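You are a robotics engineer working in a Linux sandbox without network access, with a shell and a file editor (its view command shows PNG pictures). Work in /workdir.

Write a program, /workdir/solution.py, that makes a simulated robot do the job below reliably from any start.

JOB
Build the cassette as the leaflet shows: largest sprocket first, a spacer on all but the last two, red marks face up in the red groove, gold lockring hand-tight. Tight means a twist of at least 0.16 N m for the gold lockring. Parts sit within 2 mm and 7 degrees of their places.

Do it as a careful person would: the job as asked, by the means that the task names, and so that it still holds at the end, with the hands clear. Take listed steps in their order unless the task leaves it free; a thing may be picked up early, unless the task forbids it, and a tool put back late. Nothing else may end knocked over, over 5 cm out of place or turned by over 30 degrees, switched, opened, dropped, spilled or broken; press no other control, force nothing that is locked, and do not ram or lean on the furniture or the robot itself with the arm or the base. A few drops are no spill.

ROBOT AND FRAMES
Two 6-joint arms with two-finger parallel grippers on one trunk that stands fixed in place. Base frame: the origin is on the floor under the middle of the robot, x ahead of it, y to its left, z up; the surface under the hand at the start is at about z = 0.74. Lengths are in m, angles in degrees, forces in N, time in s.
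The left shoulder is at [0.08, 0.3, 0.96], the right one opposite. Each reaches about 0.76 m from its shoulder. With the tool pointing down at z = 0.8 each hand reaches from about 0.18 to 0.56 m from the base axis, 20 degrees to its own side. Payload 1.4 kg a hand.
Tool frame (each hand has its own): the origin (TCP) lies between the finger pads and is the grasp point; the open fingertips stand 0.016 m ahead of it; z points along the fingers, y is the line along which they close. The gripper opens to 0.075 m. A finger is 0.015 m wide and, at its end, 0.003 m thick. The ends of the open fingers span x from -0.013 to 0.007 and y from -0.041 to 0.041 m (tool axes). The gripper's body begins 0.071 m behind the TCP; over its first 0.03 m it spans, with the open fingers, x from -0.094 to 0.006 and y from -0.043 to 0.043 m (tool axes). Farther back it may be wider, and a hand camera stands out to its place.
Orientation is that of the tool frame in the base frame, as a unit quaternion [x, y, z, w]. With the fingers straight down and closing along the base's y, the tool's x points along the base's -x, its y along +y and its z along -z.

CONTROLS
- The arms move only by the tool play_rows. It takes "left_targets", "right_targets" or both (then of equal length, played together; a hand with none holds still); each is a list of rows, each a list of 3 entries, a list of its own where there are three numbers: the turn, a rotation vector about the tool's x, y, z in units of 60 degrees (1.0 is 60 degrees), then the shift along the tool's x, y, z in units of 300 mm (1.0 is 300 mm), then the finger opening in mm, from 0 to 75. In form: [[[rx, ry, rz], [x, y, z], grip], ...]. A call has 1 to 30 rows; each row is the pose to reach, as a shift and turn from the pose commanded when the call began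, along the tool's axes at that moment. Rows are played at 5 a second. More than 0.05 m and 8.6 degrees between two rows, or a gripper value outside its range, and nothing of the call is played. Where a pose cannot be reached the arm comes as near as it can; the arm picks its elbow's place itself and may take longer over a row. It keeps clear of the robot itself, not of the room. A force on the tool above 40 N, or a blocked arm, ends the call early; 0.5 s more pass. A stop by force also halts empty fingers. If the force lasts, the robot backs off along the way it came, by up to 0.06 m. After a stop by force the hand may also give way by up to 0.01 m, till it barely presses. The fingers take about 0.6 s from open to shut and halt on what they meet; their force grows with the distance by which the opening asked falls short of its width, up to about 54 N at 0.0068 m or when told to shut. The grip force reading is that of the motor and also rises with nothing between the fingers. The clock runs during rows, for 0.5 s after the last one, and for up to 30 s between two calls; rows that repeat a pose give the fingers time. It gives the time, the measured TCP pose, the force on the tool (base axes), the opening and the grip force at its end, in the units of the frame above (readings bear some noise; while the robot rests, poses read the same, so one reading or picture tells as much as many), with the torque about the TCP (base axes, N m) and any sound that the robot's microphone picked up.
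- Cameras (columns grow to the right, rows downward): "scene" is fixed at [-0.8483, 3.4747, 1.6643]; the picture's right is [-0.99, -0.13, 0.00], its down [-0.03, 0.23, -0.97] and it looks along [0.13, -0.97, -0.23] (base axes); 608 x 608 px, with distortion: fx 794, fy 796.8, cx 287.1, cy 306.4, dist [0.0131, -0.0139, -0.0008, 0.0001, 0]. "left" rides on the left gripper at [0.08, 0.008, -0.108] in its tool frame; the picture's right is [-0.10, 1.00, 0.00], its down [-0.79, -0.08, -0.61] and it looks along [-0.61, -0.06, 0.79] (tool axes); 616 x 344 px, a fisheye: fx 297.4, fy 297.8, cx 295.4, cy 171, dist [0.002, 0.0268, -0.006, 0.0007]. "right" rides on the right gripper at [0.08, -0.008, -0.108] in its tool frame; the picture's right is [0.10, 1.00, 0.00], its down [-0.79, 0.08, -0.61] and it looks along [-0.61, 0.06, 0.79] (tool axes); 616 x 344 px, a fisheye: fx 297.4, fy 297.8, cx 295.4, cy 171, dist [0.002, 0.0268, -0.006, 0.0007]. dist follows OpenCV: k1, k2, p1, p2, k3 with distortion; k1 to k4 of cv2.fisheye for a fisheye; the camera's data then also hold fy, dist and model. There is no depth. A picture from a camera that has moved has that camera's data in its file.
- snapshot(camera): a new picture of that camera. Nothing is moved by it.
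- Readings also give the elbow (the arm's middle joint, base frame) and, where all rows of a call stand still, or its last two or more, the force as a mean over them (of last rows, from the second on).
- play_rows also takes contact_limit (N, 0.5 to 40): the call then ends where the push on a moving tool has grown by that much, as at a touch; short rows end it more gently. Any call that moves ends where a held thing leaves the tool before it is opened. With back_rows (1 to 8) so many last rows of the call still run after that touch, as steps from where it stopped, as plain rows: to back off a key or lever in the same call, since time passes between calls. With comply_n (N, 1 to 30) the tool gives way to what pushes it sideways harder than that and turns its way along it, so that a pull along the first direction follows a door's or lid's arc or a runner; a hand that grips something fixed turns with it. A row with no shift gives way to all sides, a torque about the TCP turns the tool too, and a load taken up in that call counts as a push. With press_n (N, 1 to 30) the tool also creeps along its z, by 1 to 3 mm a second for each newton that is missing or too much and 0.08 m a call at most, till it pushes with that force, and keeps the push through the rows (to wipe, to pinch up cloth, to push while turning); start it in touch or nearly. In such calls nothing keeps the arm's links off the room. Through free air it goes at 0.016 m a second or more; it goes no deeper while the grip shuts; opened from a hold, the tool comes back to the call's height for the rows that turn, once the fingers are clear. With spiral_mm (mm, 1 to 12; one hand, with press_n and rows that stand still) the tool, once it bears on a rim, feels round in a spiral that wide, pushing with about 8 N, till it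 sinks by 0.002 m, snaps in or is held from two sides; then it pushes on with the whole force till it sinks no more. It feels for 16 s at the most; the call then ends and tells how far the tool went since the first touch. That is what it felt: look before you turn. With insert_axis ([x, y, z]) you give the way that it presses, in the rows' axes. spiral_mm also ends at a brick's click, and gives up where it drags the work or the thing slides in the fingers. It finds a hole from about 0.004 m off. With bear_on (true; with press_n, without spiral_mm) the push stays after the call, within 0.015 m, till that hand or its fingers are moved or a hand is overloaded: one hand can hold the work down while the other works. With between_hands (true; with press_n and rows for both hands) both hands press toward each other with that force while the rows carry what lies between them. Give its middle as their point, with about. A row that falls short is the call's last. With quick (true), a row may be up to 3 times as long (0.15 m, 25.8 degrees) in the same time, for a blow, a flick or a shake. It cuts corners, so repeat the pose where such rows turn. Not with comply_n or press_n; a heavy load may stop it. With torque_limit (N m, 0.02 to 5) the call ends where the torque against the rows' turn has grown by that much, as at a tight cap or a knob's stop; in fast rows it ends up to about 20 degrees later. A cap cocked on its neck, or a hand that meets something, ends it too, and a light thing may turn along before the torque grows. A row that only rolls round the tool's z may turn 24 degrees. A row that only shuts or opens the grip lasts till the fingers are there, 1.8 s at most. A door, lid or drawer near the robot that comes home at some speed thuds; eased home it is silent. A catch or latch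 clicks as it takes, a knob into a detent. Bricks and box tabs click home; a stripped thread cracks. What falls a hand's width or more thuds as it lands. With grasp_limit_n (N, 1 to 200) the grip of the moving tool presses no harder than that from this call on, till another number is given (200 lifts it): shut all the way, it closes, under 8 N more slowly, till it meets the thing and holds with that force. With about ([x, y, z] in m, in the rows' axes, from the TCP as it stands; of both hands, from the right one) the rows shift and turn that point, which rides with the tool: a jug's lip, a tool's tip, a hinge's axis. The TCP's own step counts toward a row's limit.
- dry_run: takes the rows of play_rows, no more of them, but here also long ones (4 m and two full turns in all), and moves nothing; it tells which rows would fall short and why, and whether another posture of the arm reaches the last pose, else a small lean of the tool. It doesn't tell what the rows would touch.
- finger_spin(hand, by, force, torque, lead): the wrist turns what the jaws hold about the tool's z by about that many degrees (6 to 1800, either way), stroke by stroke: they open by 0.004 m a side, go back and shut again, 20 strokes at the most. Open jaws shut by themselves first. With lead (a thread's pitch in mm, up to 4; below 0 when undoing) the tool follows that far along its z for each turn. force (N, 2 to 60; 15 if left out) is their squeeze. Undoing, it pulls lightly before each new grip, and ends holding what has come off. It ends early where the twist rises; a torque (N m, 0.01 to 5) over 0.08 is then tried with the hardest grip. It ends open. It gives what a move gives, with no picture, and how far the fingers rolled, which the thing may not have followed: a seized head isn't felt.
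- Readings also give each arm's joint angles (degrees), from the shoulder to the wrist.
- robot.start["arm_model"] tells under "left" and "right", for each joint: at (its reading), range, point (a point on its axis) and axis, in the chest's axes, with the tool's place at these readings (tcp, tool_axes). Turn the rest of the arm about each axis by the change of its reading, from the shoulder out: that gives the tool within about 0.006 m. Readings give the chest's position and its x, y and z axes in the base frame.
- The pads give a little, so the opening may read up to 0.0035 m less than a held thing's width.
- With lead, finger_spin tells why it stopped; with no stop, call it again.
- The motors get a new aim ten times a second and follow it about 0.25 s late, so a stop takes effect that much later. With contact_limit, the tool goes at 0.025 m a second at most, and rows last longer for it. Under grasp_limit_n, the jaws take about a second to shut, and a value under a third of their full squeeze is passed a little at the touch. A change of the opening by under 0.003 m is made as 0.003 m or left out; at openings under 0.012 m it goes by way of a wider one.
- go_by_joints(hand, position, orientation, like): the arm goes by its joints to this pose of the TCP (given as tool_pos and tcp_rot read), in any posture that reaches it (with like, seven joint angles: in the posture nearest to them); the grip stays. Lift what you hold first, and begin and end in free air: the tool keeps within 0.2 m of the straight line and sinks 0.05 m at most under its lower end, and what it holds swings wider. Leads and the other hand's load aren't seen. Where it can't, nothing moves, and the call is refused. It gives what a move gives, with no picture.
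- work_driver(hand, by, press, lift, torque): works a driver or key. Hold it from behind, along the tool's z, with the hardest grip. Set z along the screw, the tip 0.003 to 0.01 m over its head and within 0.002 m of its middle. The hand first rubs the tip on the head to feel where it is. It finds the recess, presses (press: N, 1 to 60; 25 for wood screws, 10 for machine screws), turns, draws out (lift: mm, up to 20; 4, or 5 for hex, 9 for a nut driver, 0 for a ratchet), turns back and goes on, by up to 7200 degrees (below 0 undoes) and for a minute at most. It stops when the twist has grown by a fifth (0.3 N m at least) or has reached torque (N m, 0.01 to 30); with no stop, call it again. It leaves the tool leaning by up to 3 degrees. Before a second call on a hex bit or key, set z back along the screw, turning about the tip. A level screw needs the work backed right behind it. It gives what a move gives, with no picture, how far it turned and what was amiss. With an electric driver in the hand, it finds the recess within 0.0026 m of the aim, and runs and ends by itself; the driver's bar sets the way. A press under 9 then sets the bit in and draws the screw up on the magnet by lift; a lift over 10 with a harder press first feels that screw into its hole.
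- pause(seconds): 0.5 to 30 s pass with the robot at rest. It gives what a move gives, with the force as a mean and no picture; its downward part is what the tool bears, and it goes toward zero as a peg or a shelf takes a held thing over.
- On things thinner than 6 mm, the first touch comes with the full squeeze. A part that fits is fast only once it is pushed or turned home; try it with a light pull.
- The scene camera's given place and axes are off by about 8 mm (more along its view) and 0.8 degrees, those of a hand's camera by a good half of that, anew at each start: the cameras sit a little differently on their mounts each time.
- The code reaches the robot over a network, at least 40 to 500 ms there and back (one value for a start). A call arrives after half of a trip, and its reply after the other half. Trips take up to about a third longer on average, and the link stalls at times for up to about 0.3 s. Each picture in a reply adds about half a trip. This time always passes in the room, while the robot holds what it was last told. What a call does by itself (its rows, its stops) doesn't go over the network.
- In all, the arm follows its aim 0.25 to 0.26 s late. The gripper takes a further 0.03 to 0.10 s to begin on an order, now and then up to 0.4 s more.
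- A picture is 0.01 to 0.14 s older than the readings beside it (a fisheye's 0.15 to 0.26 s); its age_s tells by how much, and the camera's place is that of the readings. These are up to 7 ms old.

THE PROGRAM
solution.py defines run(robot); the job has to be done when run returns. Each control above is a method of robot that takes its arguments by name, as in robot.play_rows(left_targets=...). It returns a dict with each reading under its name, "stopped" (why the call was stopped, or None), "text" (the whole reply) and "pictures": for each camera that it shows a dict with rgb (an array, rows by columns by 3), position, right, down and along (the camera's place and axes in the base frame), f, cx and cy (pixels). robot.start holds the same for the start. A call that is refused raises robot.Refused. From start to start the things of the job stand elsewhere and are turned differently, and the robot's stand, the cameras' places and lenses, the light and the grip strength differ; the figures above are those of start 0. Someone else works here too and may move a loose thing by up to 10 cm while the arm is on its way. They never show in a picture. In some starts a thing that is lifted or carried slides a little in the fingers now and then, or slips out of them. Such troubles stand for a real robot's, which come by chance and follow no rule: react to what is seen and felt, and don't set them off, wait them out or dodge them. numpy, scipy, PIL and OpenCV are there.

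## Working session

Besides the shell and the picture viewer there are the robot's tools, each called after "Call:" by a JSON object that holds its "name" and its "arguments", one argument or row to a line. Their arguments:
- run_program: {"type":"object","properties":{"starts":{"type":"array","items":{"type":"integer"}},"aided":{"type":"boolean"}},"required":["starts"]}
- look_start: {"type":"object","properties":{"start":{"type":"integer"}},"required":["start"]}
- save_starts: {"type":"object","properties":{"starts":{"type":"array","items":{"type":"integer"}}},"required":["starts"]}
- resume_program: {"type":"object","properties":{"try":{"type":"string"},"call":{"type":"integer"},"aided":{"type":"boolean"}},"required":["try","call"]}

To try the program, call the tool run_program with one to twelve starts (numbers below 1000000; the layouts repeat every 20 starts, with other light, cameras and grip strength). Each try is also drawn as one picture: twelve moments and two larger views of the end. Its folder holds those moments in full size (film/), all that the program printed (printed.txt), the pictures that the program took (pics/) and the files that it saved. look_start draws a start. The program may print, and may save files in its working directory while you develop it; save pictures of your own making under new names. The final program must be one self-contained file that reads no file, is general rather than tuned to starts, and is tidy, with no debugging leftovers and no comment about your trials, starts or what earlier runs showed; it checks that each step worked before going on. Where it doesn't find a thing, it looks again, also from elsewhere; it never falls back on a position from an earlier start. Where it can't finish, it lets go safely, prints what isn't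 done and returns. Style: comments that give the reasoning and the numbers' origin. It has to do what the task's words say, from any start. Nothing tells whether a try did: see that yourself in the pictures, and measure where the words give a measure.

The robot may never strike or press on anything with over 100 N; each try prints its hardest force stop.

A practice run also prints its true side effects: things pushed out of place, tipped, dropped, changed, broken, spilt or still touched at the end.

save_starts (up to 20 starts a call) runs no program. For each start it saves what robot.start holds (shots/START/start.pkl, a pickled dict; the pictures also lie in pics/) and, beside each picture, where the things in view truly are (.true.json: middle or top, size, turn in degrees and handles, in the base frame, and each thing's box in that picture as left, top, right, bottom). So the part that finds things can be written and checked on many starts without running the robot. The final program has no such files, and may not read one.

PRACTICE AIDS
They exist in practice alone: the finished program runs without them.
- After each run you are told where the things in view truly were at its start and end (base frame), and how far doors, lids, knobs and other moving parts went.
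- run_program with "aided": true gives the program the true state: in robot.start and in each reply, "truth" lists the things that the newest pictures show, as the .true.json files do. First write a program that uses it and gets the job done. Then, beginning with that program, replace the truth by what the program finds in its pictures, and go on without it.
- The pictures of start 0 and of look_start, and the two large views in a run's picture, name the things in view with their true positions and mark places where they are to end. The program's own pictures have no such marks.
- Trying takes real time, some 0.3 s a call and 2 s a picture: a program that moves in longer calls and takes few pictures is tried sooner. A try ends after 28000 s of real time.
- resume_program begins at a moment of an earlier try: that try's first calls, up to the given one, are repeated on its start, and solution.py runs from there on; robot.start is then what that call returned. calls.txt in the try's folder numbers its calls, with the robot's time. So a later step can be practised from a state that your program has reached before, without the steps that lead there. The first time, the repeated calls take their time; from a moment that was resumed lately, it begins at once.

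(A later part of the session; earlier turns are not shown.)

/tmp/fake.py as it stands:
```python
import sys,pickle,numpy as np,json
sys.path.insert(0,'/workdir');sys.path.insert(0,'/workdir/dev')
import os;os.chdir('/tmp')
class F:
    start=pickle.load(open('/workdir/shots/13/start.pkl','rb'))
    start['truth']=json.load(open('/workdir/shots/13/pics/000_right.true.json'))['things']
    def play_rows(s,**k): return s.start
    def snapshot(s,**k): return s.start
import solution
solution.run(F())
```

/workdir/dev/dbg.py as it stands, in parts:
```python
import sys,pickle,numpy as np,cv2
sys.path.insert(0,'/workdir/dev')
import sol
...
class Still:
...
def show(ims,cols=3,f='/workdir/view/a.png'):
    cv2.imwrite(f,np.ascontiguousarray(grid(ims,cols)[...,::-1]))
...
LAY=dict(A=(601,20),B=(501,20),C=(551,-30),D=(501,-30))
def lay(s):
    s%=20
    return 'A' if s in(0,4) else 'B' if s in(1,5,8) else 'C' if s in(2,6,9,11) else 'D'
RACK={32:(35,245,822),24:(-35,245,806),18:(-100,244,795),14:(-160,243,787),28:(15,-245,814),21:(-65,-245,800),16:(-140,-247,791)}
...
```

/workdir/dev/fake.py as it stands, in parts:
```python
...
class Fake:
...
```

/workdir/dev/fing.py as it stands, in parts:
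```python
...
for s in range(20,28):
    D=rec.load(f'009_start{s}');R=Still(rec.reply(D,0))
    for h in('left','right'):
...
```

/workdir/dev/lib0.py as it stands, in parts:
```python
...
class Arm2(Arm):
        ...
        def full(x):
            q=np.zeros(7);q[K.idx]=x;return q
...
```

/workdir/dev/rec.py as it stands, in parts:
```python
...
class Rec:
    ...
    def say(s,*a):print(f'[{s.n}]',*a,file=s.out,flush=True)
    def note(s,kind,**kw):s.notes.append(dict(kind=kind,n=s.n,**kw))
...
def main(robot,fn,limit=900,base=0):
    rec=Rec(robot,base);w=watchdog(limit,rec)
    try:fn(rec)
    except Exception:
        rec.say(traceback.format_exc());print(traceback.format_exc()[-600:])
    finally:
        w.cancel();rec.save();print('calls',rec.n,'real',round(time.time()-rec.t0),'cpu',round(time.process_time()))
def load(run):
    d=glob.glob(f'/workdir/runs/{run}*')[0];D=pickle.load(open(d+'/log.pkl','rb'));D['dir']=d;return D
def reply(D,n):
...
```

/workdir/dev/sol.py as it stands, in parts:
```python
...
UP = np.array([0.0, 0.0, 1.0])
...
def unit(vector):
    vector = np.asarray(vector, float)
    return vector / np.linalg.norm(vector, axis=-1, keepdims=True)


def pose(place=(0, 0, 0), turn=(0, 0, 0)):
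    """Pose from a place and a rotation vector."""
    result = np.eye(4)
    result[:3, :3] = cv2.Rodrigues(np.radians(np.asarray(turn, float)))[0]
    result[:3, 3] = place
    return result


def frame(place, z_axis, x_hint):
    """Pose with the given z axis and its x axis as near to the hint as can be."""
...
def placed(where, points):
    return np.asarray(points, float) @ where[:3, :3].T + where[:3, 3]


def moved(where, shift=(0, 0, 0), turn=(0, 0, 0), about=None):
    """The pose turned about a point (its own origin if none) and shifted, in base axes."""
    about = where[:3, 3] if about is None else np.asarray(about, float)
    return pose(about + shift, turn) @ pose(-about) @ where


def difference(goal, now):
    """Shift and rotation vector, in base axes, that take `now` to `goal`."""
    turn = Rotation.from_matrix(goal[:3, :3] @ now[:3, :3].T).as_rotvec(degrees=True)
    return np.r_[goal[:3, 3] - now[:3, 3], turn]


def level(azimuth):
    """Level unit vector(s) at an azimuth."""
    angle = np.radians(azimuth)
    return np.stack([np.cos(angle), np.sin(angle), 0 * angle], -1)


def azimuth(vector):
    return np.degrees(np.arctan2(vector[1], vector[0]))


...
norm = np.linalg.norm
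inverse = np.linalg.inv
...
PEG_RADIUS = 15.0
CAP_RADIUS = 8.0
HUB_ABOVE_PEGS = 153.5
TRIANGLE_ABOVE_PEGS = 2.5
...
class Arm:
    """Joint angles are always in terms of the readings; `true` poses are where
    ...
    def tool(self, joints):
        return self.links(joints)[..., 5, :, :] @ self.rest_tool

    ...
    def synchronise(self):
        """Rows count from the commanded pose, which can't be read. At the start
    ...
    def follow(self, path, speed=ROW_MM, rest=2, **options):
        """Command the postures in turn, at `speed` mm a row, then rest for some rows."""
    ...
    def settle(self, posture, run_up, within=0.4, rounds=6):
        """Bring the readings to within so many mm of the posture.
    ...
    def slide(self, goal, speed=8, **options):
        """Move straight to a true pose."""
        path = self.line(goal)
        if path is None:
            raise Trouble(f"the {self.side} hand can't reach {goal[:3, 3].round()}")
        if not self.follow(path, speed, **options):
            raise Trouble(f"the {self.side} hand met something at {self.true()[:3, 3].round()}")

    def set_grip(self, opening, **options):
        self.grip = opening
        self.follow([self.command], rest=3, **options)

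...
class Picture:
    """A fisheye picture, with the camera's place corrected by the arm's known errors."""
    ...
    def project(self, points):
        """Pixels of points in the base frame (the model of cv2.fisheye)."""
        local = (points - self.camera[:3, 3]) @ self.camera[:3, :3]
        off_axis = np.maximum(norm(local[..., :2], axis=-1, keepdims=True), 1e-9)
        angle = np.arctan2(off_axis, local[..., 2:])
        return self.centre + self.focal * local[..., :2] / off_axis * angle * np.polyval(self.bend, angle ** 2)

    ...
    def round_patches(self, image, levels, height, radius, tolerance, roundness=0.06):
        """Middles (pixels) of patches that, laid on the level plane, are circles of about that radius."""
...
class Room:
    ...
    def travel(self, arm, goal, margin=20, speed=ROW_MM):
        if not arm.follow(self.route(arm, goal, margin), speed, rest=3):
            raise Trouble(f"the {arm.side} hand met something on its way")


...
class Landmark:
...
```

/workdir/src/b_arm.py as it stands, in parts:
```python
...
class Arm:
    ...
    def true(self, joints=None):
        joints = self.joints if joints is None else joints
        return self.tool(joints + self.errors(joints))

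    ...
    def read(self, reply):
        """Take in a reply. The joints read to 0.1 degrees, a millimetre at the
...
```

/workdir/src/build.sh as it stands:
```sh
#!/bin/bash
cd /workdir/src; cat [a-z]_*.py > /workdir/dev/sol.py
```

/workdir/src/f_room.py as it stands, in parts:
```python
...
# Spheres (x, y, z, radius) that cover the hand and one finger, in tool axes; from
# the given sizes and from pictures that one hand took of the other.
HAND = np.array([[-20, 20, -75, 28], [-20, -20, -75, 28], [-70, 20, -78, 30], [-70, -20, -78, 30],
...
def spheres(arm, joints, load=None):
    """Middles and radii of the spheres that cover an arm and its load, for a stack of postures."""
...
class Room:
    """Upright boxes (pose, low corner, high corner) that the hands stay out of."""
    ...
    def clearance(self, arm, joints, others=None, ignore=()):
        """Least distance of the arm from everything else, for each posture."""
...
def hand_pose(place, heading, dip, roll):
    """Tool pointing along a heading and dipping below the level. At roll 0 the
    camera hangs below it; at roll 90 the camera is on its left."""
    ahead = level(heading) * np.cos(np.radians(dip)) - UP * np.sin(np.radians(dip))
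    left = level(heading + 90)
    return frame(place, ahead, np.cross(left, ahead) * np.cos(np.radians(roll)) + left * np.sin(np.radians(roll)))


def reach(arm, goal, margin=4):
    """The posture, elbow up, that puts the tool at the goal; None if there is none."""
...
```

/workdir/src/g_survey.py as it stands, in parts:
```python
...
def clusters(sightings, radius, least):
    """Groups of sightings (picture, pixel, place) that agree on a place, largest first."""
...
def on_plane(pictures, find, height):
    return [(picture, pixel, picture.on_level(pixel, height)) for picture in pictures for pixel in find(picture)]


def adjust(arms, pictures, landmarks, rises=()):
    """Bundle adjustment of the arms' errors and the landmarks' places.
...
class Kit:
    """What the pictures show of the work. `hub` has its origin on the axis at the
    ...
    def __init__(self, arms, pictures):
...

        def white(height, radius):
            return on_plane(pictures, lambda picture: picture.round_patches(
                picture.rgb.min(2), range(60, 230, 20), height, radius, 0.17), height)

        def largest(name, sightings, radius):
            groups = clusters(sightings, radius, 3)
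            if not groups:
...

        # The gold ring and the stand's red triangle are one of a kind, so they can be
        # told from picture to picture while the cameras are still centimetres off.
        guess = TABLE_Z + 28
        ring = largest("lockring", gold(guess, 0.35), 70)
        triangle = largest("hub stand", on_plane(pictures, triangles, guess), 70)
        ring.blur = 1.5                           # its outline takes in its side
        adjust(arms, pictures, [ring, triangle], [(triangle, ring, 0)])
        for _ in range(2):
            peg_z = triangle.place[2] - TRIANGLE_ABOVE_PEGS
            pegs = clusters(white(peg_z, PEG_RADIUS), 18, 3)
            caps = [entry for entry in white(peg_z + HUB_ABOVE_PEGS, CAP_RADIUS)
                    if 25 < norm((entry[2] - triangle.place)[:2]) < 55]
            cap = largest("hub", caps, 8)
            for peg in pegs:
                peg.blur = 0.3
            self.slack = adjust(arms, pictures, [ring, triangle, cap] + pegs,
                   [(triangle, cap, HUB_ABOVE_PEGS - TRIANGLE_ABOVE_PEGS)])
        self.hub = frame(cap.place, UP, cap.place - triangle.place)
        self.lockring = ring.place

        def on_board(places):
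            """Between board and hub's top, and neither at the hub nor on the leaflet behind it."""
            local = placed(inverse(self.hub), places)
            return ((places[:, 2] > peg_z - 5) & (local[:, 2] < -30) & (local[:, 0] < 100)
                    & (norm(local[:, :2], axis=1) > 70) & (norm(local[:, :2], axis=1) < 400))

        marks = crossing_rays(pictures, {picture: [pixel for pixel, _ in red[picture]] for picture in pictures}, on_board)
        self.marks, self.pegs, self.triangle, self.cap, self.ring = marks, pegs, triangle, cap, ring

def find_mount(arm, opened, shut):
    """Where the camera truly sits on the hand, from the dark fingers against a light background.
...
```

View /workdir/view/a.png

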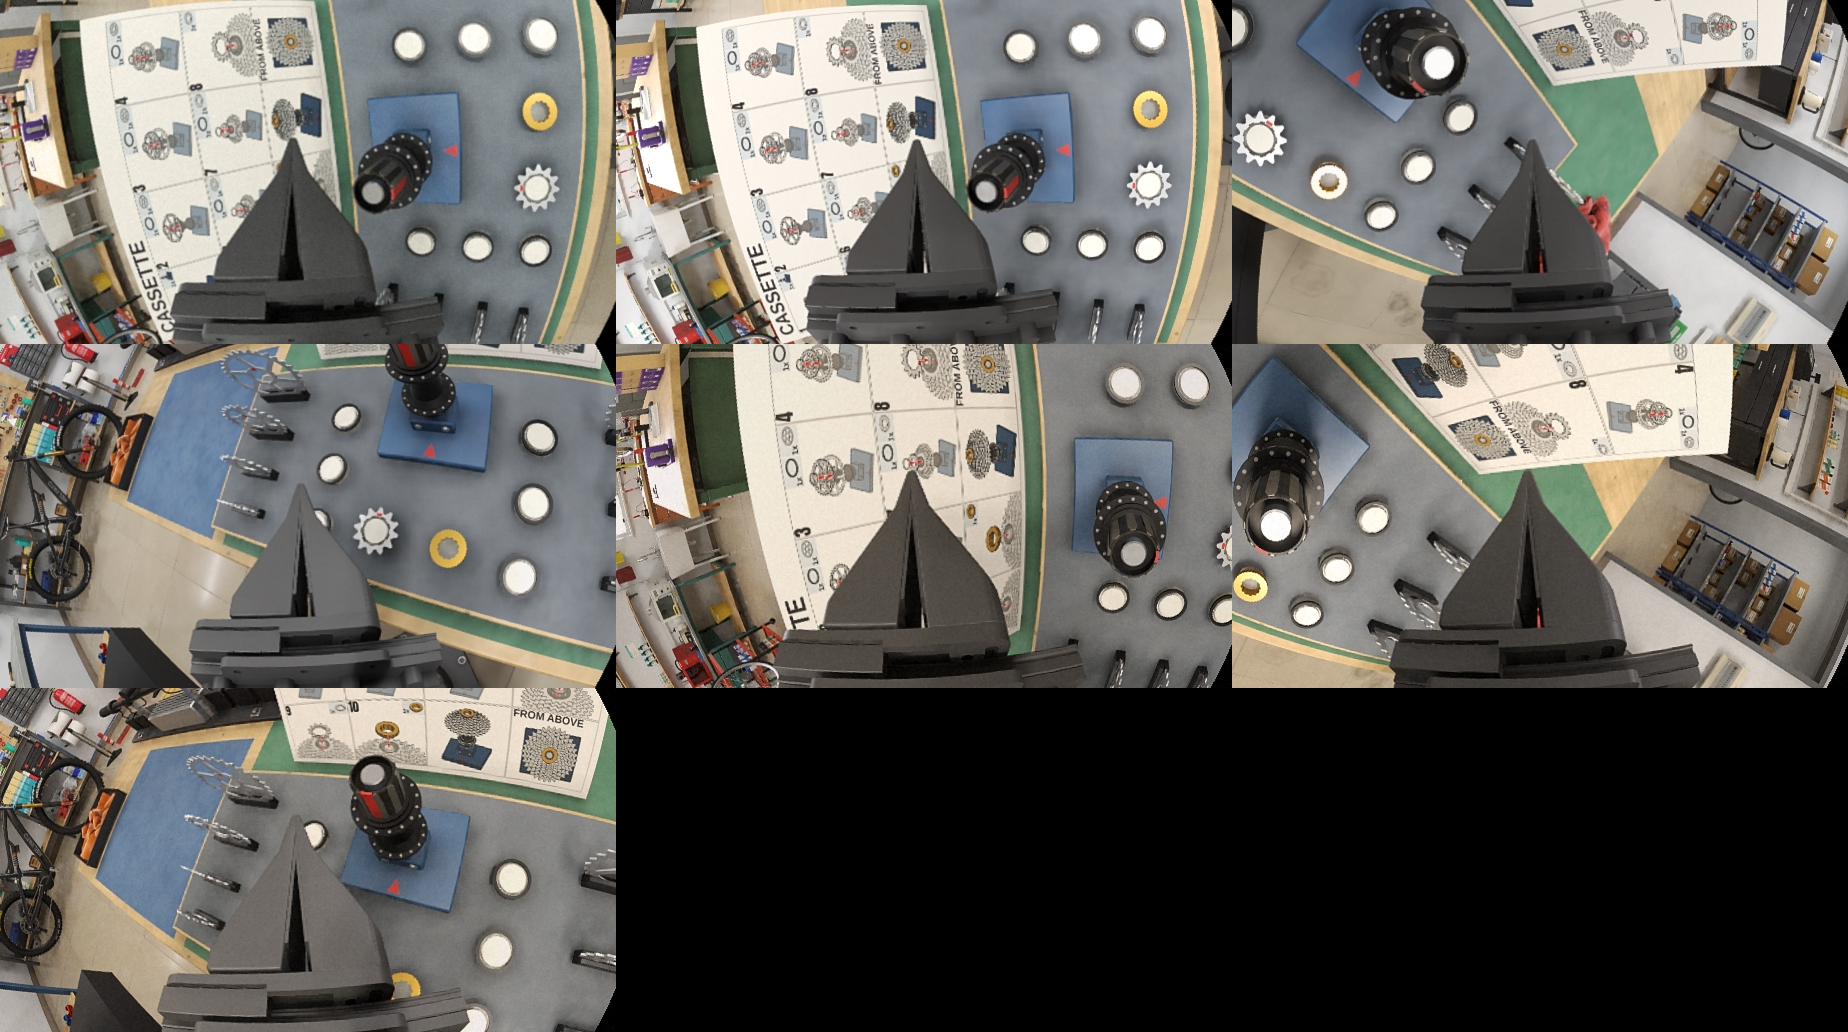

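```bash
cd /workdir && python - <<'E'
p='/workdir/src/g_survey.py';s=open(p).read()
s=s.replace('''        def white(height, radius):
            return on_plane(pictures, lambda picture: picture.round_patches(
                picture.rgb.min(2), range(60, 230, 20), height, radius, 0.17), height)

        def largest(name, sightings, radius):
            groups = clusters(sightings, radius, 3)''','''        def white(height, radius, tolerance):
            return on_plane(pictures, lambda picture: picture.round_patches(
                picture.rgb.min(2), range(60, 230, 20), height, radius, tolerance), height)

        def largest(name, sightings, radius):
            groups = clusters(sightings, radius, 2)''')
i=s.index("        for _ in range(2):\n            peg_z");j=s.index("        self.hub = frame")
s=s[:i]+'''        for _ in range(2):
            peg_z = triangle.place[2] - TRIANGLE_ABOVE_PEGS
            pegs = clusters(white(peg_z, PEG_RADIUS, 0.17), 18, 3)
            for peg in pegs:
                peg.blur = 0.3
            rises = [(peg, triangle, TRIANGLE_ABOVE_PEGS) for peg in pegs]
            adjust(arms, pictures, [ring, triangle] + pegs, rises)
            peg_z = triangle.place[2] - TRIANGLE_ABOVE_PEGS
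            caps = [entry for entry in white(peg_z + HUB_ABOVE_PEGS, CAP_RADIUS, 0.25)
                    if 25 < norm((entry[2] - triangle.place)[:2]) < 55]
            cap = largest("hub", caps, 10)
            rises.append((triangle, cap, HUB_ABOVE_PEGS - TRIANGLE_ABOVE_PEGS))
            self.slack = adjust(arms, pictures, [ring, triangle, cap] + pegs, rises)
'''+s[j:]
open(p,'w').write(s)
E
cat >> src/f_room.py <<'E'


def watching_posture(room, arm, target, busy, seed):
    """A posture from which the arm's camera looks steeply down on the target, past the
    spheres `busy` that the other arm will fill. Found by sampling round the best so far."""
    middles, radii = busy
    mean, spread = np.array(seed, float), np.full(6, 15.0)
    for _ in range(14):
        joints = np.clip(mean + spread * room.random.normal(size=(250, 6)), arm.low + 3, arm.high - 3)
        cameras = arm.true(joints) @ arm.mount
        sight = target - cameras[:, :3, 3]
        distance, ray = norm(sight, axis=1), unit(sight)
        right, down, along = np.einsum("ni,nij->jn", ray, cameras[:, :3, :3])
        sideways, downward = np.degrees(np.arctan2(right, along)), np.degrees(np.arcsin(down))
        # The line of sight ends short of the fingers that hold the part.
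        line = target - ray[:, None] * np.array([45, 70, 95, 120, 150])[:, None]
        free = (norm(line[:, :, None] - middles, axis=3) - radii).min((1, 2))
        cost = (np.degrees(np.arccos(-ray[:, 2])) + abs(distance - 150) / 6
                # The picture spans 55 degrees to a side and 32 up; the hand's own fingers fill its lower middle.
                + 3 * np.clip(abs(sideways) - 40, 0, None) + 3 * np.clip(-downward - 17, 0, None)
                + 3 * np.clip(downward + 19 - 0.9 * abs(sideways), 0, None)
                + 2 * np.clip(10 - free, 0, None) + 2 * np.clip(22 - room.clearance(arm, joints, busy), 0, None))
        best = joints[np.argsort(cost)[:20]]
        mean, spread = best.mean(0), 1.25 * best.std(0) + 0.3
    return best[0], cost.min()
E
src/build.sh; cat > /tmp/t2.py <<'E'
import sys,time;sys.path.insert(0,'/workdir/dev')
from dbg import *;import rec
for s in (21,22,23,26,27,20,24):
    D=rec.load(f'009_start{s}');R=Still(rec.reply(D,0));A={h:Arm(R,h) for h in('left','right')}
    def pic(n):
        a=A[n['h']];a.joints=n['q'];return Picture(a,rec.reply(D,n['n'])['pictures'][n['h']])
    for h,a in A.items():find_mount(a,*[pic(n) for n in [n for n in D['notes'] if n['h']==h and n['tag'] in('open','shut')][1:3]])
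    P=[pic(n) for n in D['notes'] if n['tag']=='view'];t=time.time()
    try:K=Kit(A,P)
    except Trouble as e:print(s,e);continue
    print(s,'hub',K.hub[:3,3]-np.r_[LAY[lay(s)],919],round(azimuth(K.hub[:3,0]),1),np.array([p.place[2] for p in K.pegs])-K.pegs[0].place[2],'marks',len(K.marks),len(P),'res',[round(float(np.sqrt(np.mean([norm(p.project(l.place)-px)**2 for p,px in l.pixels.items()]))),2) for l in [K.cap,K.triangle]+K.pegs],len(K.cap.pixels))
    if s in(22,26):print(np.array([placed(inverse(K.hub),l.place) for l in K.marks+K.pegs+[K.triangle,K.ring]]).round(1).T)
room=Room(A)
for L in 'ABCD':
  hub=np.r_[LAY[L],919.]
  room.boxes.update(low=(pose(),(0,-900,0),(1500,900,860)),leaf=(pose(hub*(1,1,0)+(115,0,745),(0,29,0)),(0,-180,-50),(200,180,310)),hub=(pose(hub),(-30,-30,-170),(30,30,0)))
  for h,o in(('left','right'),('right','left')):
    w=A[h];a=A[o];s=w.outward
    for x in A.values():x.offset[:]=0;x.play[:]=0;x.grip=x.opening=0
    for kind,T in(('flat',hand_pose(hub+(-40,0,8),0,0,90*s)),('ring',hand_pose(hub+(0,0,8),-30*s,45,0))):
        q=reach(w,T,2);w.grip=2 if kind=='flat' else 50;t=time.time()
        b=spheres(w,q);p,c=watching_posture(room,a,hub,b,[15,52,48,40,65,108]);C=a.true(p)@a.mount;d=C[:3,3]-hub
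        print(L,h,kind,round(c,1),p.round(),'el',round(np.degrees(np.arcsin(unit(d)[2]))),'az',round(azimuth(d)*s),'d',round(norm(d)),'cl',round(room.clearance(a,p,b)),round(time.time()-t,1))
E
timeout 400 python /tmp/t2.py
```

```text
21 hub [-6.18  2.86  2.93] 1.5 [ 0.    0.04 -0.24 -0.01  0.11  0.11  0.08] marks 5 9 res [0.21, 0.25, 0.16, 0.38, 0.26, 0.18, 0.17, 0.35, 0.07] 3
22 hub [  3.63 -13.27  -2.27] -1.0 [ 0.   -0.24  0.21 -0.05 -0.02  0.35  0.81] marks 8 18 res [0.44, 0.28, 0.19, 0.26, 0.36, 0.28, 0.25, 0.42, 0.29] 6
[[-126.6   35.5   12.4  -34.8 -100.3 -160.6  -68.1 -141.1  -79.3   -4.2 -154.6  -81.    -6.  -155.9 -145.1  -44.3 -145.5]
 [  42.8  245.4 -245.9  245.6  243.8  243.1 -244.8 -247.4  122.6  122.2  123.1 -122.1 -122.7 -121.5   42.8    0.   -41. ]
 [-151.3  -77.1  -84.1  -92.  -102.9 -110.2  -97.2 -108.  -153.7 -153.9 -153.5 -153.7 -153.7 -153.3 -152.9 -151.  -151.2]]
23 hub [-0.88 -3.5   4.43] 1.4 [0.   0.19 0.11 0.29 0.16 0.27 0.29] marks 5 9 res [0.26, 0.31, 0.27, 0.16, 0.25, 0.14, 0.27, 0.19, 0.08] 3
26 hub [-6.95  7.97  1.52] 1.4 [0.   0.19 0.21 0.37 0.75 0.15 0.47] marks 8 16 res [0.76, 0.37, 0.36, 0.23, 0.22, 0.35, 0.27, 0.25, 0.27] 4
[[-126.2   38.   -32.4  -97.2 -157.4    9.1 -146.1  -67.1  -78.    -3.1  -82.6 -152.9 -144.5   -7.4 -157.5  -44.5 -145.9]
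 [  43.6  244.   245.   244.3  244.5 -246.7 -245.3 -246.3  122.8  121.4 -121.6  124.1   44.1 -123.3 -120.     0.   -40. ]
 [-151.6  -76.8  -92.  -103.5 -110.7  -83.9 -107.  -100.  -153.8 -153.6 -153.5 -153.4 -153.  -153.6 -153.3 -150.9 -151.3]]
27 hub [-10.87  -1.15   5.68] 1.5 [0.   0.57 0.3  0.46 0.19 0.47 0.36] marks 5 9 res [0.44, 0.23, 0.36, 0.3, 0.3, 0.15, 0.32, 0.18, 0.17] 3
20 the hub wasn't seen
24 hub [-10.8   -5.7    0.98] -0.3 [ 0.   -0.13 -0.03  0.29 -0.22 -0.01 -0.13] marks 5 9 res [0.07, 0.21, 0.33, 0.2, 0.19, 0.13, 0.26, 0.25, 0.33] 2
A left flat 1.1 [ 19.  61.  38.  33.  72. 115.] el 89 az -161 d 150 cl 50 0.2
A left ring 35.4 [ 11.  71.  30.  32.  46. 115.] el 58 az -80 d 164 cl 49 0.2
A right flat 1.4 [ 15.  56.  46.  38.  79. 115.] el 89 az -72 d 147 cl 37 0.2
A right ring 30.9 [  8.  73.  29.  35.  48. 114.] el 60 az -77 d 156 cl 27 0.2
B left flat 1.0 [21. 52. 47. 48. 65. 92.] el 89 az -120 d 149 cl 55 0.2
B left ring 16.4 [ 19.  56.  49.  48.  53. 110.] el 74 az -24 d 151 cl 27 0.2
B right flat 1.2 [17. 51. 50. 53. 65. 92.] el 90 az 23 d 155 cl 35 0.2
B right ring 17.8 [ 14.  51.  53.  51.  60. 104.] el 76 az -31 d 170 cl 29 0.2
C left flat 1.7 [15. 52. 47. 48. 68. 99.] el 89 az -62 d 147 cl 47 0.2
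C left ring 16.9 [ 13.  59.  42.  48.  58. 111.] el 74 az -26 d 145 cl 22 0.1
C right flat 0.9 [ 21.  55.  46.  47.  73. 115.] el 90 az 5 d 154 cl 24 0.2
C right ring 19.1 [ 17.  66.  31.  49.  60. 115.] el 73 az -48 d 163 cl 23 0.2
D left flat 1.3 [16. 46. 59. 46. 61. 93.] el 89 az 28 d 151 cl 48 0.2
D left ring 15.9 [ 14.  52.  53.  52.  56. 102.] el 75 az -23 d 147 cl 24 0.2
D right flat 1.0 [ 22.  52.  52.  48.  67. 102.] el 90 az -1 d 146 cl 23 0.2
D right ring 17.3 [ 19.  60.  38.  58.  59. 106.] el 75 az -31 d 162 cl 22 0.2
```

```bash
cd /workdir && cat >> dev/rec.py <<'E'
def freeze(r,obj,tag):
    """pickle obj (without the robot / picture pixels) into the notes"""
    import io
    class Pk(pickle.Pickler):
        def persistent_id(s,o):
            if o is r:return 'robot'
            if isinstance(o,np.ndarray) and o.size>100000:return 'big'
    b=io.BytesIO();Pk(b).dump(obj);r.note('state',tag=tag,data=b.getvalue());r.say('STATE',tag)
def thaw(r,run,tag):
    import io
    D=load(run);n=[n for n in D['notes'] if n['kind']=='state' and n['tag']==tag][-1]
    class Up(pickle.Unpickler):
        def persistent_load(s,p):return r if p=='robot' else None
    if hasattr(r,'base'):r.base=n['n']
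    return Up(io.BytesIO(n['data'])).load()
E
cat > dev/t_common.py <<'E'
import sys;sys.path.insert(0,'/workdir/dev')
import rec
from sol import *
VIEWS=[((320,170,910),20,70,0),((330,150,900),30,70,30),((370,160,910),20,60,30),((380,180,940),10,40,60),((370,120,910),-30,70,-30),((320,120,930),-70,50,-60),
 ((600,-30,1010),-40,50,-120),((590,-40,980),-30,50,90),((430,20,970),40,30,-150)]
TEETH=[32,28,24,21,18,16,14]
def tip(n):return 6.35/np.sin(np.pi/n)+2.5
class W:pass
def look(r,a,tag,**k):
    p=a.look();r.note('look',h=a.side,tag=tag,q=a.joints.copy(),cmd=a.command.copy(),opening=a.opening,camera=p.camera.copy(),tool=p.tool.copy(),focal=p.focal,**k);return p
def park(w,a):w.room.travel(a,reach(a,hand_pose((380,380*a.outward,1000),0,45,0)),30)
def survey(r):
    w=W();A=w.A={h:Arm(r,h) for h in('left','right')};room=w.room=Room(A)
    room.boxes.update(low=(pose(),(0,-900,0),(1500,900,840)),kit=(pose(),(430,-400,0),(1500,400,920)),leaf=(pose((615,0,745),(0,29,0)),(0,-230,-50),(300,230,310)))
    for h,a in A.items():
        s=a.outward;a.synchronise();a.slide(moved(a.true(),(-40,0,90)),30)
        room.travel(a,reach(a,hand_pose((400,380*s,1050),0,10,0)),30);o=look(r,a,'open');a.set_grip(0);a.follow([a.command],rest=3);r.say('mount',find_mount(a,o,look(r,a,'shut')))
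    P=[]
    for h,a in A.items():
        s=a.outward
        for p,hd,dip,roll in VIEWS:
            room.travel(a,reach(a,hand_pose(np.multiply(p,(1,s,1)),hd*s,dip,roll*s)),30);P.append(look(r,a,'view'))
        park(w,a)
    K=w.K=Kit(A,P);hub=w.hub=K.hub
    for k in('low','kit','leaf'):del room.boxes[k]
    room.boxes.update(board=(hub,(-900,-900,-900),(900,900,-148)),hub=(hub,(-30,-30,-170),(30,30,0)),leaf=(hub@pose((115,0,-174),(0,29,0)),(0,-180,-50),(200,180,310)))
    marks=sorted(K.marks,key=lambda l:-l.place[2]);w.rack={}
    for n,l in zip(TEETH,marks):
        z=-hub[:3,0];w.rack[n]=frame(l.place-20.7*UP-z,z,-UP);room.boxes[n]=(w.rack[n],(-tip(n),-tip(n),-5),(tip(n),tip(n),5))
    r.say('hub',hub[:3,3],azimuth(hub[:3,0]),'marks',len(marks),[a.offset for a in A.values()])
    return w
def grip_in_part(a,n,depth=22):
    return frame((-(tip(n)-depth+16),0,0),(1,0,0),np.array([0,a.outward,0.]))
def pick(r,w,a,n):
    room=w.room;G=grip_in_part(a,n);T0=w.rack[n]@G
    for tilt in range(0,25,2):
        T=moved(T0,turn=(0,-tilt,0),about=placed(T0,(0,0,8)));q=reach(a,T,2);q2=reach(a,moved(T,(0,0,45)),2)
        if q is not None and q2 is not None:break
    r.say('pick',n,'tilt',tilt,q);a.grip=24
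    room.travel(a,q2,15);look(r,a,'prepick',n=n);a.slide(moved(T,(0,0,-2)),8);look(r,a,'atpick',n=n);r.say('miss',difference(T,a.true()),a.force)
    a.set_grip(0);a.follow([a.command],rest=3);r.say('grip',a.opening,a.force,a.torque,difference(T,a.true()));look(r,a,'gripped',n=n)
    a.slide(moved(T,(0,0,45)),6);r.say('lifted',a.opening,a.force);look(r,a,'lifted',n=n)
    del room.boxes[n];R=tip(n)
    room.load[a.side]=np.array([np.r_[placed(inverse(G),.65*R*level(t)),.4*R] for t in range(0,360,45)])
    return G
E
sed -i 's/r.note(.look.,h=a.side,tag=tag,/r.note("look",h=a.side,tag=tag,/; s/,n=n)/,teeth=n)/g' dev/t_common.py
cat > solution.py <<'E'
import sys;sys.path.insert(0,'/workdir/dev')
from t_common import *
def job(r):
    w=survey(r);rec.freeze(r,w,'survey');room=w.room;a,o=w.A['left'],w.A['right'];hub=w.hub
    G=w.G=pick(r,w,a,32);rec.freeze(r,w,'picked')
    q=reach(a,hub@pose((0,0,12))@G,2);r.say('place',q)
    p,c=watching_posture(room,o,hub[:3,3],spheres(a,q),[15,52,48,40,65,108]);r.say('watch',p,c)
    q1=reach(a,hub@pose((-30,100,60))@G,2);room.travel(a,q1,20)
    room.travel(o,p,20);look(r,o,'hub');room.travel(a,reach(a,hub@pose((0,0,35))@G,2),8,20);a.slide(hub@pose((0,0,12))@G,5)
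    look(r,o,'over');look(r,a,'own');rec.freeze(r,w,'over')
    for k in range(6):
        a.lead=np.zeros(6);a.settle(q,np.array([1,-1.5,1,1.5,1,1.]),rounds=1);r.say('rep',difference(a.tool(q),a.tool(a.joints)))
    for k in range(6):
        a.settle(q,np.array([1,-1.5,1,1.5,1,1.]),rounds=1);r.say('ilc',difference(a.tool(q),a.tool(a.joints)))
    look(r,o,'over');look(r,a,'own');rec.freeze(r,w,'over2')
def run(robot):rec.main(robot,job,800)
E
cat > dev/fake2.py <<'E'
"""Fake robot with canned survey (run 009_start22 state) for offline checks"""
import sys,os;sys.path[:0]=['/workdir','/workdir/dev']
from fake import *;import t_common,solution
from dbg import LAY,RACK
L=sys.argv[1] if len(sys.argv)>1 else 'C'
class K:
    def __init__(s,A,P):
        s.hub=pose(np.r_[LAY[L],919]);s.marks=[Landmark((LAY[L][0]+x,LAY[L][1]+y,z+20.7),{}) for x,y,z in RACK.values()]
t_common.Kit=K;t_common.find_mount=lambda *a:1
os.chdir('/tmp');solution.run(Fake(13));print(open('/tmp/log.txt').read()[-1500:])
E
timeout 200 python dev/fake2.py C
```

```text
calls 87 real 1 cpu 2
[7] mount 1
[14] mount 1
[56] hub [551. -30. 919.] 0.0 marks 7 [array([0., 0., 0., 0., 0., 0.]), array([0., 0., 0., 0., 0., 0.])]
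[56] STATE survey
[56] pick 32 tilt 10 [ 4.72 53.89 48.93 67.2  90.82 94.65]
[60] miss [-0.01  0.    1.97  0.04 -0.   -0.05] [-0.4 -0.1 -0.6]
[62] grip 0.0 [-0.4 -0.1 -0.6] [-0.01  0.02 -0.01] [-0.01  0.    1.97  0.04 -0.   -0.05]
[64] lifted 0.0 [-0.4 -0.1 -0.6]
[65] STATE picked
[65] place [ 54.85  50.8  103.89 -64.69 144.87 -89.99]
[65] watch [ 14.74  52.87  48.18  46.11  71.   101.  ] 1.0108359361887325
[73] STATE over
[74] rep [ 0.03  0.    0.    0.    0.01 -0.02]
[75] rep [ 0.03  0.    0.    0.    0.01 -0.02]
[76] rep [ 0.03  0.    0.    0.    0.01 -0.02]
[77] rep [ 0.03  0.    0.    0.    0.01 -0.02]
[78] rep [ 0.03  0.    0.    0.    0.01 -0.02]
[79] rep [ 0.03  0.    0.    0.    0.01 -0.02]
[80] ilc [-0.01  0.01  0.01 -0.01 -0.    0.04]
[81] ilc [ 0.03  0.    0.    0.    0.01 -0.02]
[82] ilc [-0.08 -0.02 -0.    0.    0.01 -0.01]
[83] ilc [ 0.03  0.    0.    0.    0.01 -0.02]
[84] ilc [ 0.01  0.02  0.01 -0.01 -0.    0.04]
[85] ilc [ 0.03  0.    0.01 -0.06 -0.03 -0.02]
[87] STATE over2
```

Call:
{"name": "run_program", "arguments": {
  "starts": [22,23],
  "aided": true
}}

```text
start 22: the program ran to its end; ended at 143 s after 66 calls; force stops 0; side effects: cs sprocket is still touched; picture: runs/011_start22/film.png
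truly, at the start (base frame, m): thirty-two-tooth sprocket middle [0.586, 0.215, 0.822], turned -90.0 degrees; cassette spacer middle [0.396, 0.092, 0.763], turned -90.0 degrees; twenty-eight-tooth sprocket middle [0.566, -0.275, 0.814], turned -90.0 degrees; cassette spacer middle [0.471, 0.092, 0.763], turned -90.0 degrees; twenty-four-tooth sprocket middle [0.516, 0.215, 0.806], turned -90.0 degrees; cassette spacer middle [0.546, 0.092, 0.763], turned -90.0 degrees; twenty-one-tooth sprocket middle [0.486, -0.275, 0.8], turned -90.0 degrees; cassette spacer middle [0.396, -0.152, 0.763], turned -90.0 degrees; eighteen-tooth sprocket middle [0.451, 0.214, 0.795], turned -90.0 degrees; cassette spacer middle [0.471, -0.152, 0.763], turned -90.0 degrees; sixteen-tooth sprocket middle [0.411, -0.277, 0.791], turned -90.0 degrees; cassette spacer middle [0.546, -0.152, 0.763], turned -90.0 degrees; fourteen-tooth sprocket middle [0.391, 0.213, 0.787], turned -90.0 degrees; twelve-tooth sprocket middle [0.406, 0.012, 0.764], turned -90.0 degrees; gold lockring middle [0.406, -0.072, 0.764], turned -90.0 degrees; red t-shirt middle [0.508, -0.576, 0.77], its own corners (two of the hem, then the upper outer ends) [[0.601, -0.503, 0.743], [0.464, -0.539, 0.742], [0.468, -0.559, 0.754], [0.591, -0.587, 0.741]], the middle of its top edge [0.448, -0.611, 0.745], 19% lying open
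truly, at the end (base frame, m): thirty-two-tooth sprocket middle [0.576, 0.223, 0.823], turned -89.0 degrees; cassette spacer middle [0.39, 0.093, 0.763], turned -89.0 degrees; twenty-eight-tooth sprocket middle [0.564, -0.272, 0.815], turned -89.0 degrees; cassette spacer middle [0.465, 0.094, 0.763], turned -89.0 degrees; twenty-four-tooth sprocket middle [0.508, 0.217, 0.806], turned -89.0 degrees; cassette spacer middle [0.54, 0.095, 0.763], turned -89.0 degrees; twenty-one-tooth sprocket middle [0.485, -0.273, 0.801], turned -89.0 degrees; cassette spacer middle [0.393, -0.151, 0.763], turned -89.0 degrees; eighteen-tooth sprocket middle [0.442, 0.215, 0.795], turned -89.0 degrees; cassette spacer middle [0.468, -0.15, 0.763], turned -89.0 degrees; sixteen-tooth sprocket middle [0.41, -0.275, 0.791], turned -89.0 degrees; cassette spacer middle [0.543, -0.149, 0.763], turned -89.0 degrees; fourteen-tooth sprocket middle [0.382, 0.214, 0.787], turned -89.0 degrees; twelve-tooth sprocket middle [0.401, 0.013, 0.764], turned -89.0 degrees; gold lockring middle [0.402, -0.071, 0.764], turned -89.0 degrees; hub stand middle [0.546, -0.027, 0.835], turned -89.0 degrees
Traceback (most recent call last):
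  File "/workdir/dev/rec.py", line 33, in main
    try:fn(rec)
        ~~^^^^^
  File "solution.py", line 8, in job
    q1=reach(a,hub@pose((-30,100,60))@G,2);room.travel(a,q1,20)
                                           ~~~~~~~~~~~^^^^^^^^^
  File "/workdir/dev/sol.py", line 602, in travel
    raise Trouble(f"the {arm.side} hand met something on its way")
sol.Trouble: the left hand met something on its way

calls 66 real 135 cpu 8

start 23: the program ran to its end; ended at 187 s after 87 calls; force stops 0; side effects: cs sprocket is still touched; picture: runs/011_start23/film.png
truly, at the start (base frame, m): thirty-two-tooth sprocket middle [0.536, 0.215, 0.822], turned -90.0 degrees; cassette spacer middle [0.346, 0.092, 0.763], turned -90.0 degrees; twenty-eight-tooth sprocket middle [0.516, -0.275, 0.814], turned -90.0 degrees; cassette spacer middle [0.421, 0.092, 0.763], turned -90.0 degrees; twenty-four-tooth sprocket middle [0.466, 0.215, 0.806], turned -90.0 degrees; cassette spacer middle [0.496, 0.092, 0.763], turned -90.0 degrees; twenty-one-tooth sprocket middle [0.436, -0.275, 0.8], turned -90.0 degrees; cassette spacer middle [0.346, -0.152, 0.763], turned -90.0 degrees; eighteen-tooth sprocket middle [0.401, 0.214, 0.795], turned -90.0 degrees; cassette spacer middle [0.421, -0.152, 0.763], turned -90.0 degrees; sixteen-tooth sprocket middle [0.361, -0.277, 0.791], turned -90.0 degrees; cassette spacer middle [0.496, -0.152, 0.763], turned -90.0 degrees; fourteen-tooth sprocket middle [0.341, 0.213, 0.787], turned -90.0 degrees; twelve-tooth sprocket middle [0.356, 0.012, 0.764], turned -90.0 degrees; gold lockring middle [0.356, -0.072, 0.764], turned -90.0 degrees; red t-shirt middle [0.458, -0.576, 0.77], its own corners (two of the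 hem, then the upper outer ends) [[0.551, -0.503, 0.743], [0.414, -0.539, 0.742], [0.418, -0.559, 0.754], [0.541, -0.587, 0.741]], the middle of its top edge [0.398, -0.611, 0.745], 19% lying open
truly, at the end (base frame, m): thirty-two-tooth sprocket middle [0.502, -0.031, 0.931], turned 90.0 degrees; cassette spacer middle [0.346, 0.092, 0.763], turned -90.0 degrees; twenty-eight-tooth sprocket middle [0.516, -0.275, 0.814], turned -90.0 degrees; cassette spacer middle [0.421, 0.092, 0.763], turned -90.0 degrees; twenty-four-tooth sprocket middle [0.466, 0.215, 0.807], turned -90.0 degrees; cassette spacer middle [0.496, 0.092, 0.763], turned -90.0 degrees; twenty-one-tooth sprocket middle [0.436, -0.275, 0.801], turned -90.0 degrees; cassette spacer middle [0.346, -0.152, 0.763], turned -90.0 degrees; eighteen-tooth sprocket middle [0.401, 0.214, 0.795], turned -90.0 degrees; cassette spacer middle [0.421, -0.152, 0.763], turned -90.0 degrees; sixteen-tooth sprocket middle [0.361, -0.277, 0.791], turned -90.0 degrees; cassette spacer middle [0.496, -0.152, 0.763], turned -90.0 degrees; fourteen-tooth sprocket middle [0.341, 0.213, 0.787], turned -90.0 degrees; twelve-tooth sprocket middle [0.356, 0.012, 0.764], turned -90.0 degrees; gold lockring middle [0.356, -0.072, 0.764], turned -90.0 degrees; hub stand middle [0.501, -0.03, 0.835], turned -90.0 degrees
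calls 87 real 190 cpu 8
```

```bash
cd /workdir && grep -v "^  \|^Trace" runs/011_start22/log.txt | cut -c1-420; cat runs/011_start23/log.txt | cut -c1-200; cat > dev/see.py <<'E'
"""see.py run tag[,tag] [cols] [first:last] : contact sheet of noted pictures"""
import sys;sys.path.insert(0,'/workdir/dev')
from dbg import *;import rec
D=rec.load(sys.argv[1]);tags=sys.argv[2].split(',');ims=[]
N=[n for n in D['notes'] if n['kind']=='look' and (n['tag'] in tags or tags==['all'])]
if len(sys.argv)>4:N=eval('N['+sys.argv[4]+']')
for n in N:
    im=rec.reply(D,n['n'])['pictures'][n['h']]['rgb'];cv2.putText(im,f"{n['n']} {n['h']} {n['tag']}",(5,15),0,.5,(255,255,0),1);ims.append(im)
show(ims,int(sys.argv[3]) if len(sys.argv)>3 else 3)
E
python dev/see.py 011_start22 prepick,atpick,gripped,lifted 2; cp view/a.png view/b.png; python dev/see.py 011_start23 prepick,gripped,lifted,hub,over,own 3 :6
```

```text
[7] mount 1.0
[14] mount 0.9705882352941176
[56] hub [554.58 -43.15 918.69] -1.010108489704669 marks 8 [array([ 1.25, -0.04, -0.28, -2.15,  0.35,  1.47]), array([-1.69,  0.65, -0.48,  1.72,  0.5 , -2.69])]
[56] STATE survey
[56] pick 32 tilt 12 [ 5.03 54.52 48.69 67.04 90.9  93.69]
[60] miss [ 1.77 -1.01  5.16  0.12 -0.48 -0.02] [4.6 0.7 1.2]
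[62] grip 4.5 [4.5 0.6 1. ] [-0.02  1.33 -0.43] [ 3.74 -1.15  5.24  0.08 -0.86  0.56]
[64] lifted 2.7 [  4.5  -0.1 -10.8]
[65] STATE picked
[65] place [ 53.98  52.12 101.39 -61.33 143.88 -91.53]
[65] watch [ 14.97  50.49  53.1   38.79  69.65 104.  ] 0.362918923296089
[66] STOPPED stopped in row 6 (left hand): the arm was blocked; the commanded pose is now the measured one time: 142.9
left_tool_pos: [0.5736, 0.2276, 0.8764]
left_tcp_rot: [-0.677, 0.734, -0.052, 0.01]
left_contact_force: [2.0, -1.9, -0.4]
left_ft_torque: [0.12, 1.21, 0.53]
left_opening: 0.003
left_finger_force: 51.1
left_joint angles: [2.1, 58.5, 0.0, 41.7, 74.7, 86.6, 87.6]
left_elbow: [0.305, 0.2911,
[66] Traceback (most recent call last):
sol.Trouble: the left hand met something on its way

[7] mount 1.0
[14] mount 1.0
[56] hub [508.32 -22.21 920.43] 1.2629447339173216 marks 7 [array([-1.46, -0.16, -0.02, -0.31, -0.7 , -0.74]), array([ 0.5 ,  0.2 , -0.74, -1.69,  0.5 ,  3.24])]
[56] STATE survey
[56] pick 32 tilt 2 [ 5.44 49.17 56.81 72.28 90.86 95.99]
[60] miss [ 0.78 -0.14  2.46  0.13 -0.23 -0.07] [ 1.2  0.  -0.4]
[62] grip 1.4 [0.7 0.7 0.3] [-0.02  0.07 -0.1 ] [ 2.8  -0.36  1.67  0.09 -0.66  0.13]
[64] lifted 1.4 [-1.8 -0.6 -1.4]
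[65] STATE picked
[65] place [ 60.61  47.43 111.57 -68.78 151.12 -89.34]
[65] watch [ 16.16  42.5   64.72  47.95  69.68 100.17] 0.9682086249184935
[73] STATE over
[74] rep [ 2.28 -1.24  3.7  -0.88 -0.9  -0.2 ]
[75] rep [ 2.47 -1.04  3.4  -0.79 -0.84 -0.17]
[76] rep [ 2.28 -1.43  3.9  -0.88 -0.89 -0.13]
[77] rep [ 1.71 -0.98  3.19 -0.61 -0.75 -0.09]
[78] rep [ 1.57 -0.64  2.9  -0.52 -0.7  -0.14]
[79] rep [ 2.48 -0.04  3.1  -0.55 -0.71 -0.1 ]
[80] ilc [-0.32 -1.23 -0.18 -0.02 -0.03 -0.03]
[81] ilc [-0.53 -0.24  0.22  0.02  0.05 -0.06]
[82] ilc [-0.3   0.85 -0.61 -0.04  0.01  0.23]
[83] ilc [ 0.8  -0.55  0.7  -0.22 -0.2  -0.38]
[84] ilc [ 0.68 -0.15  1.72 -0.27 -0.06  0.26]
[85] ilc [-0.21  0.06 -0.68  0.13  0.16 -0.01]
[87] STATE over2
```

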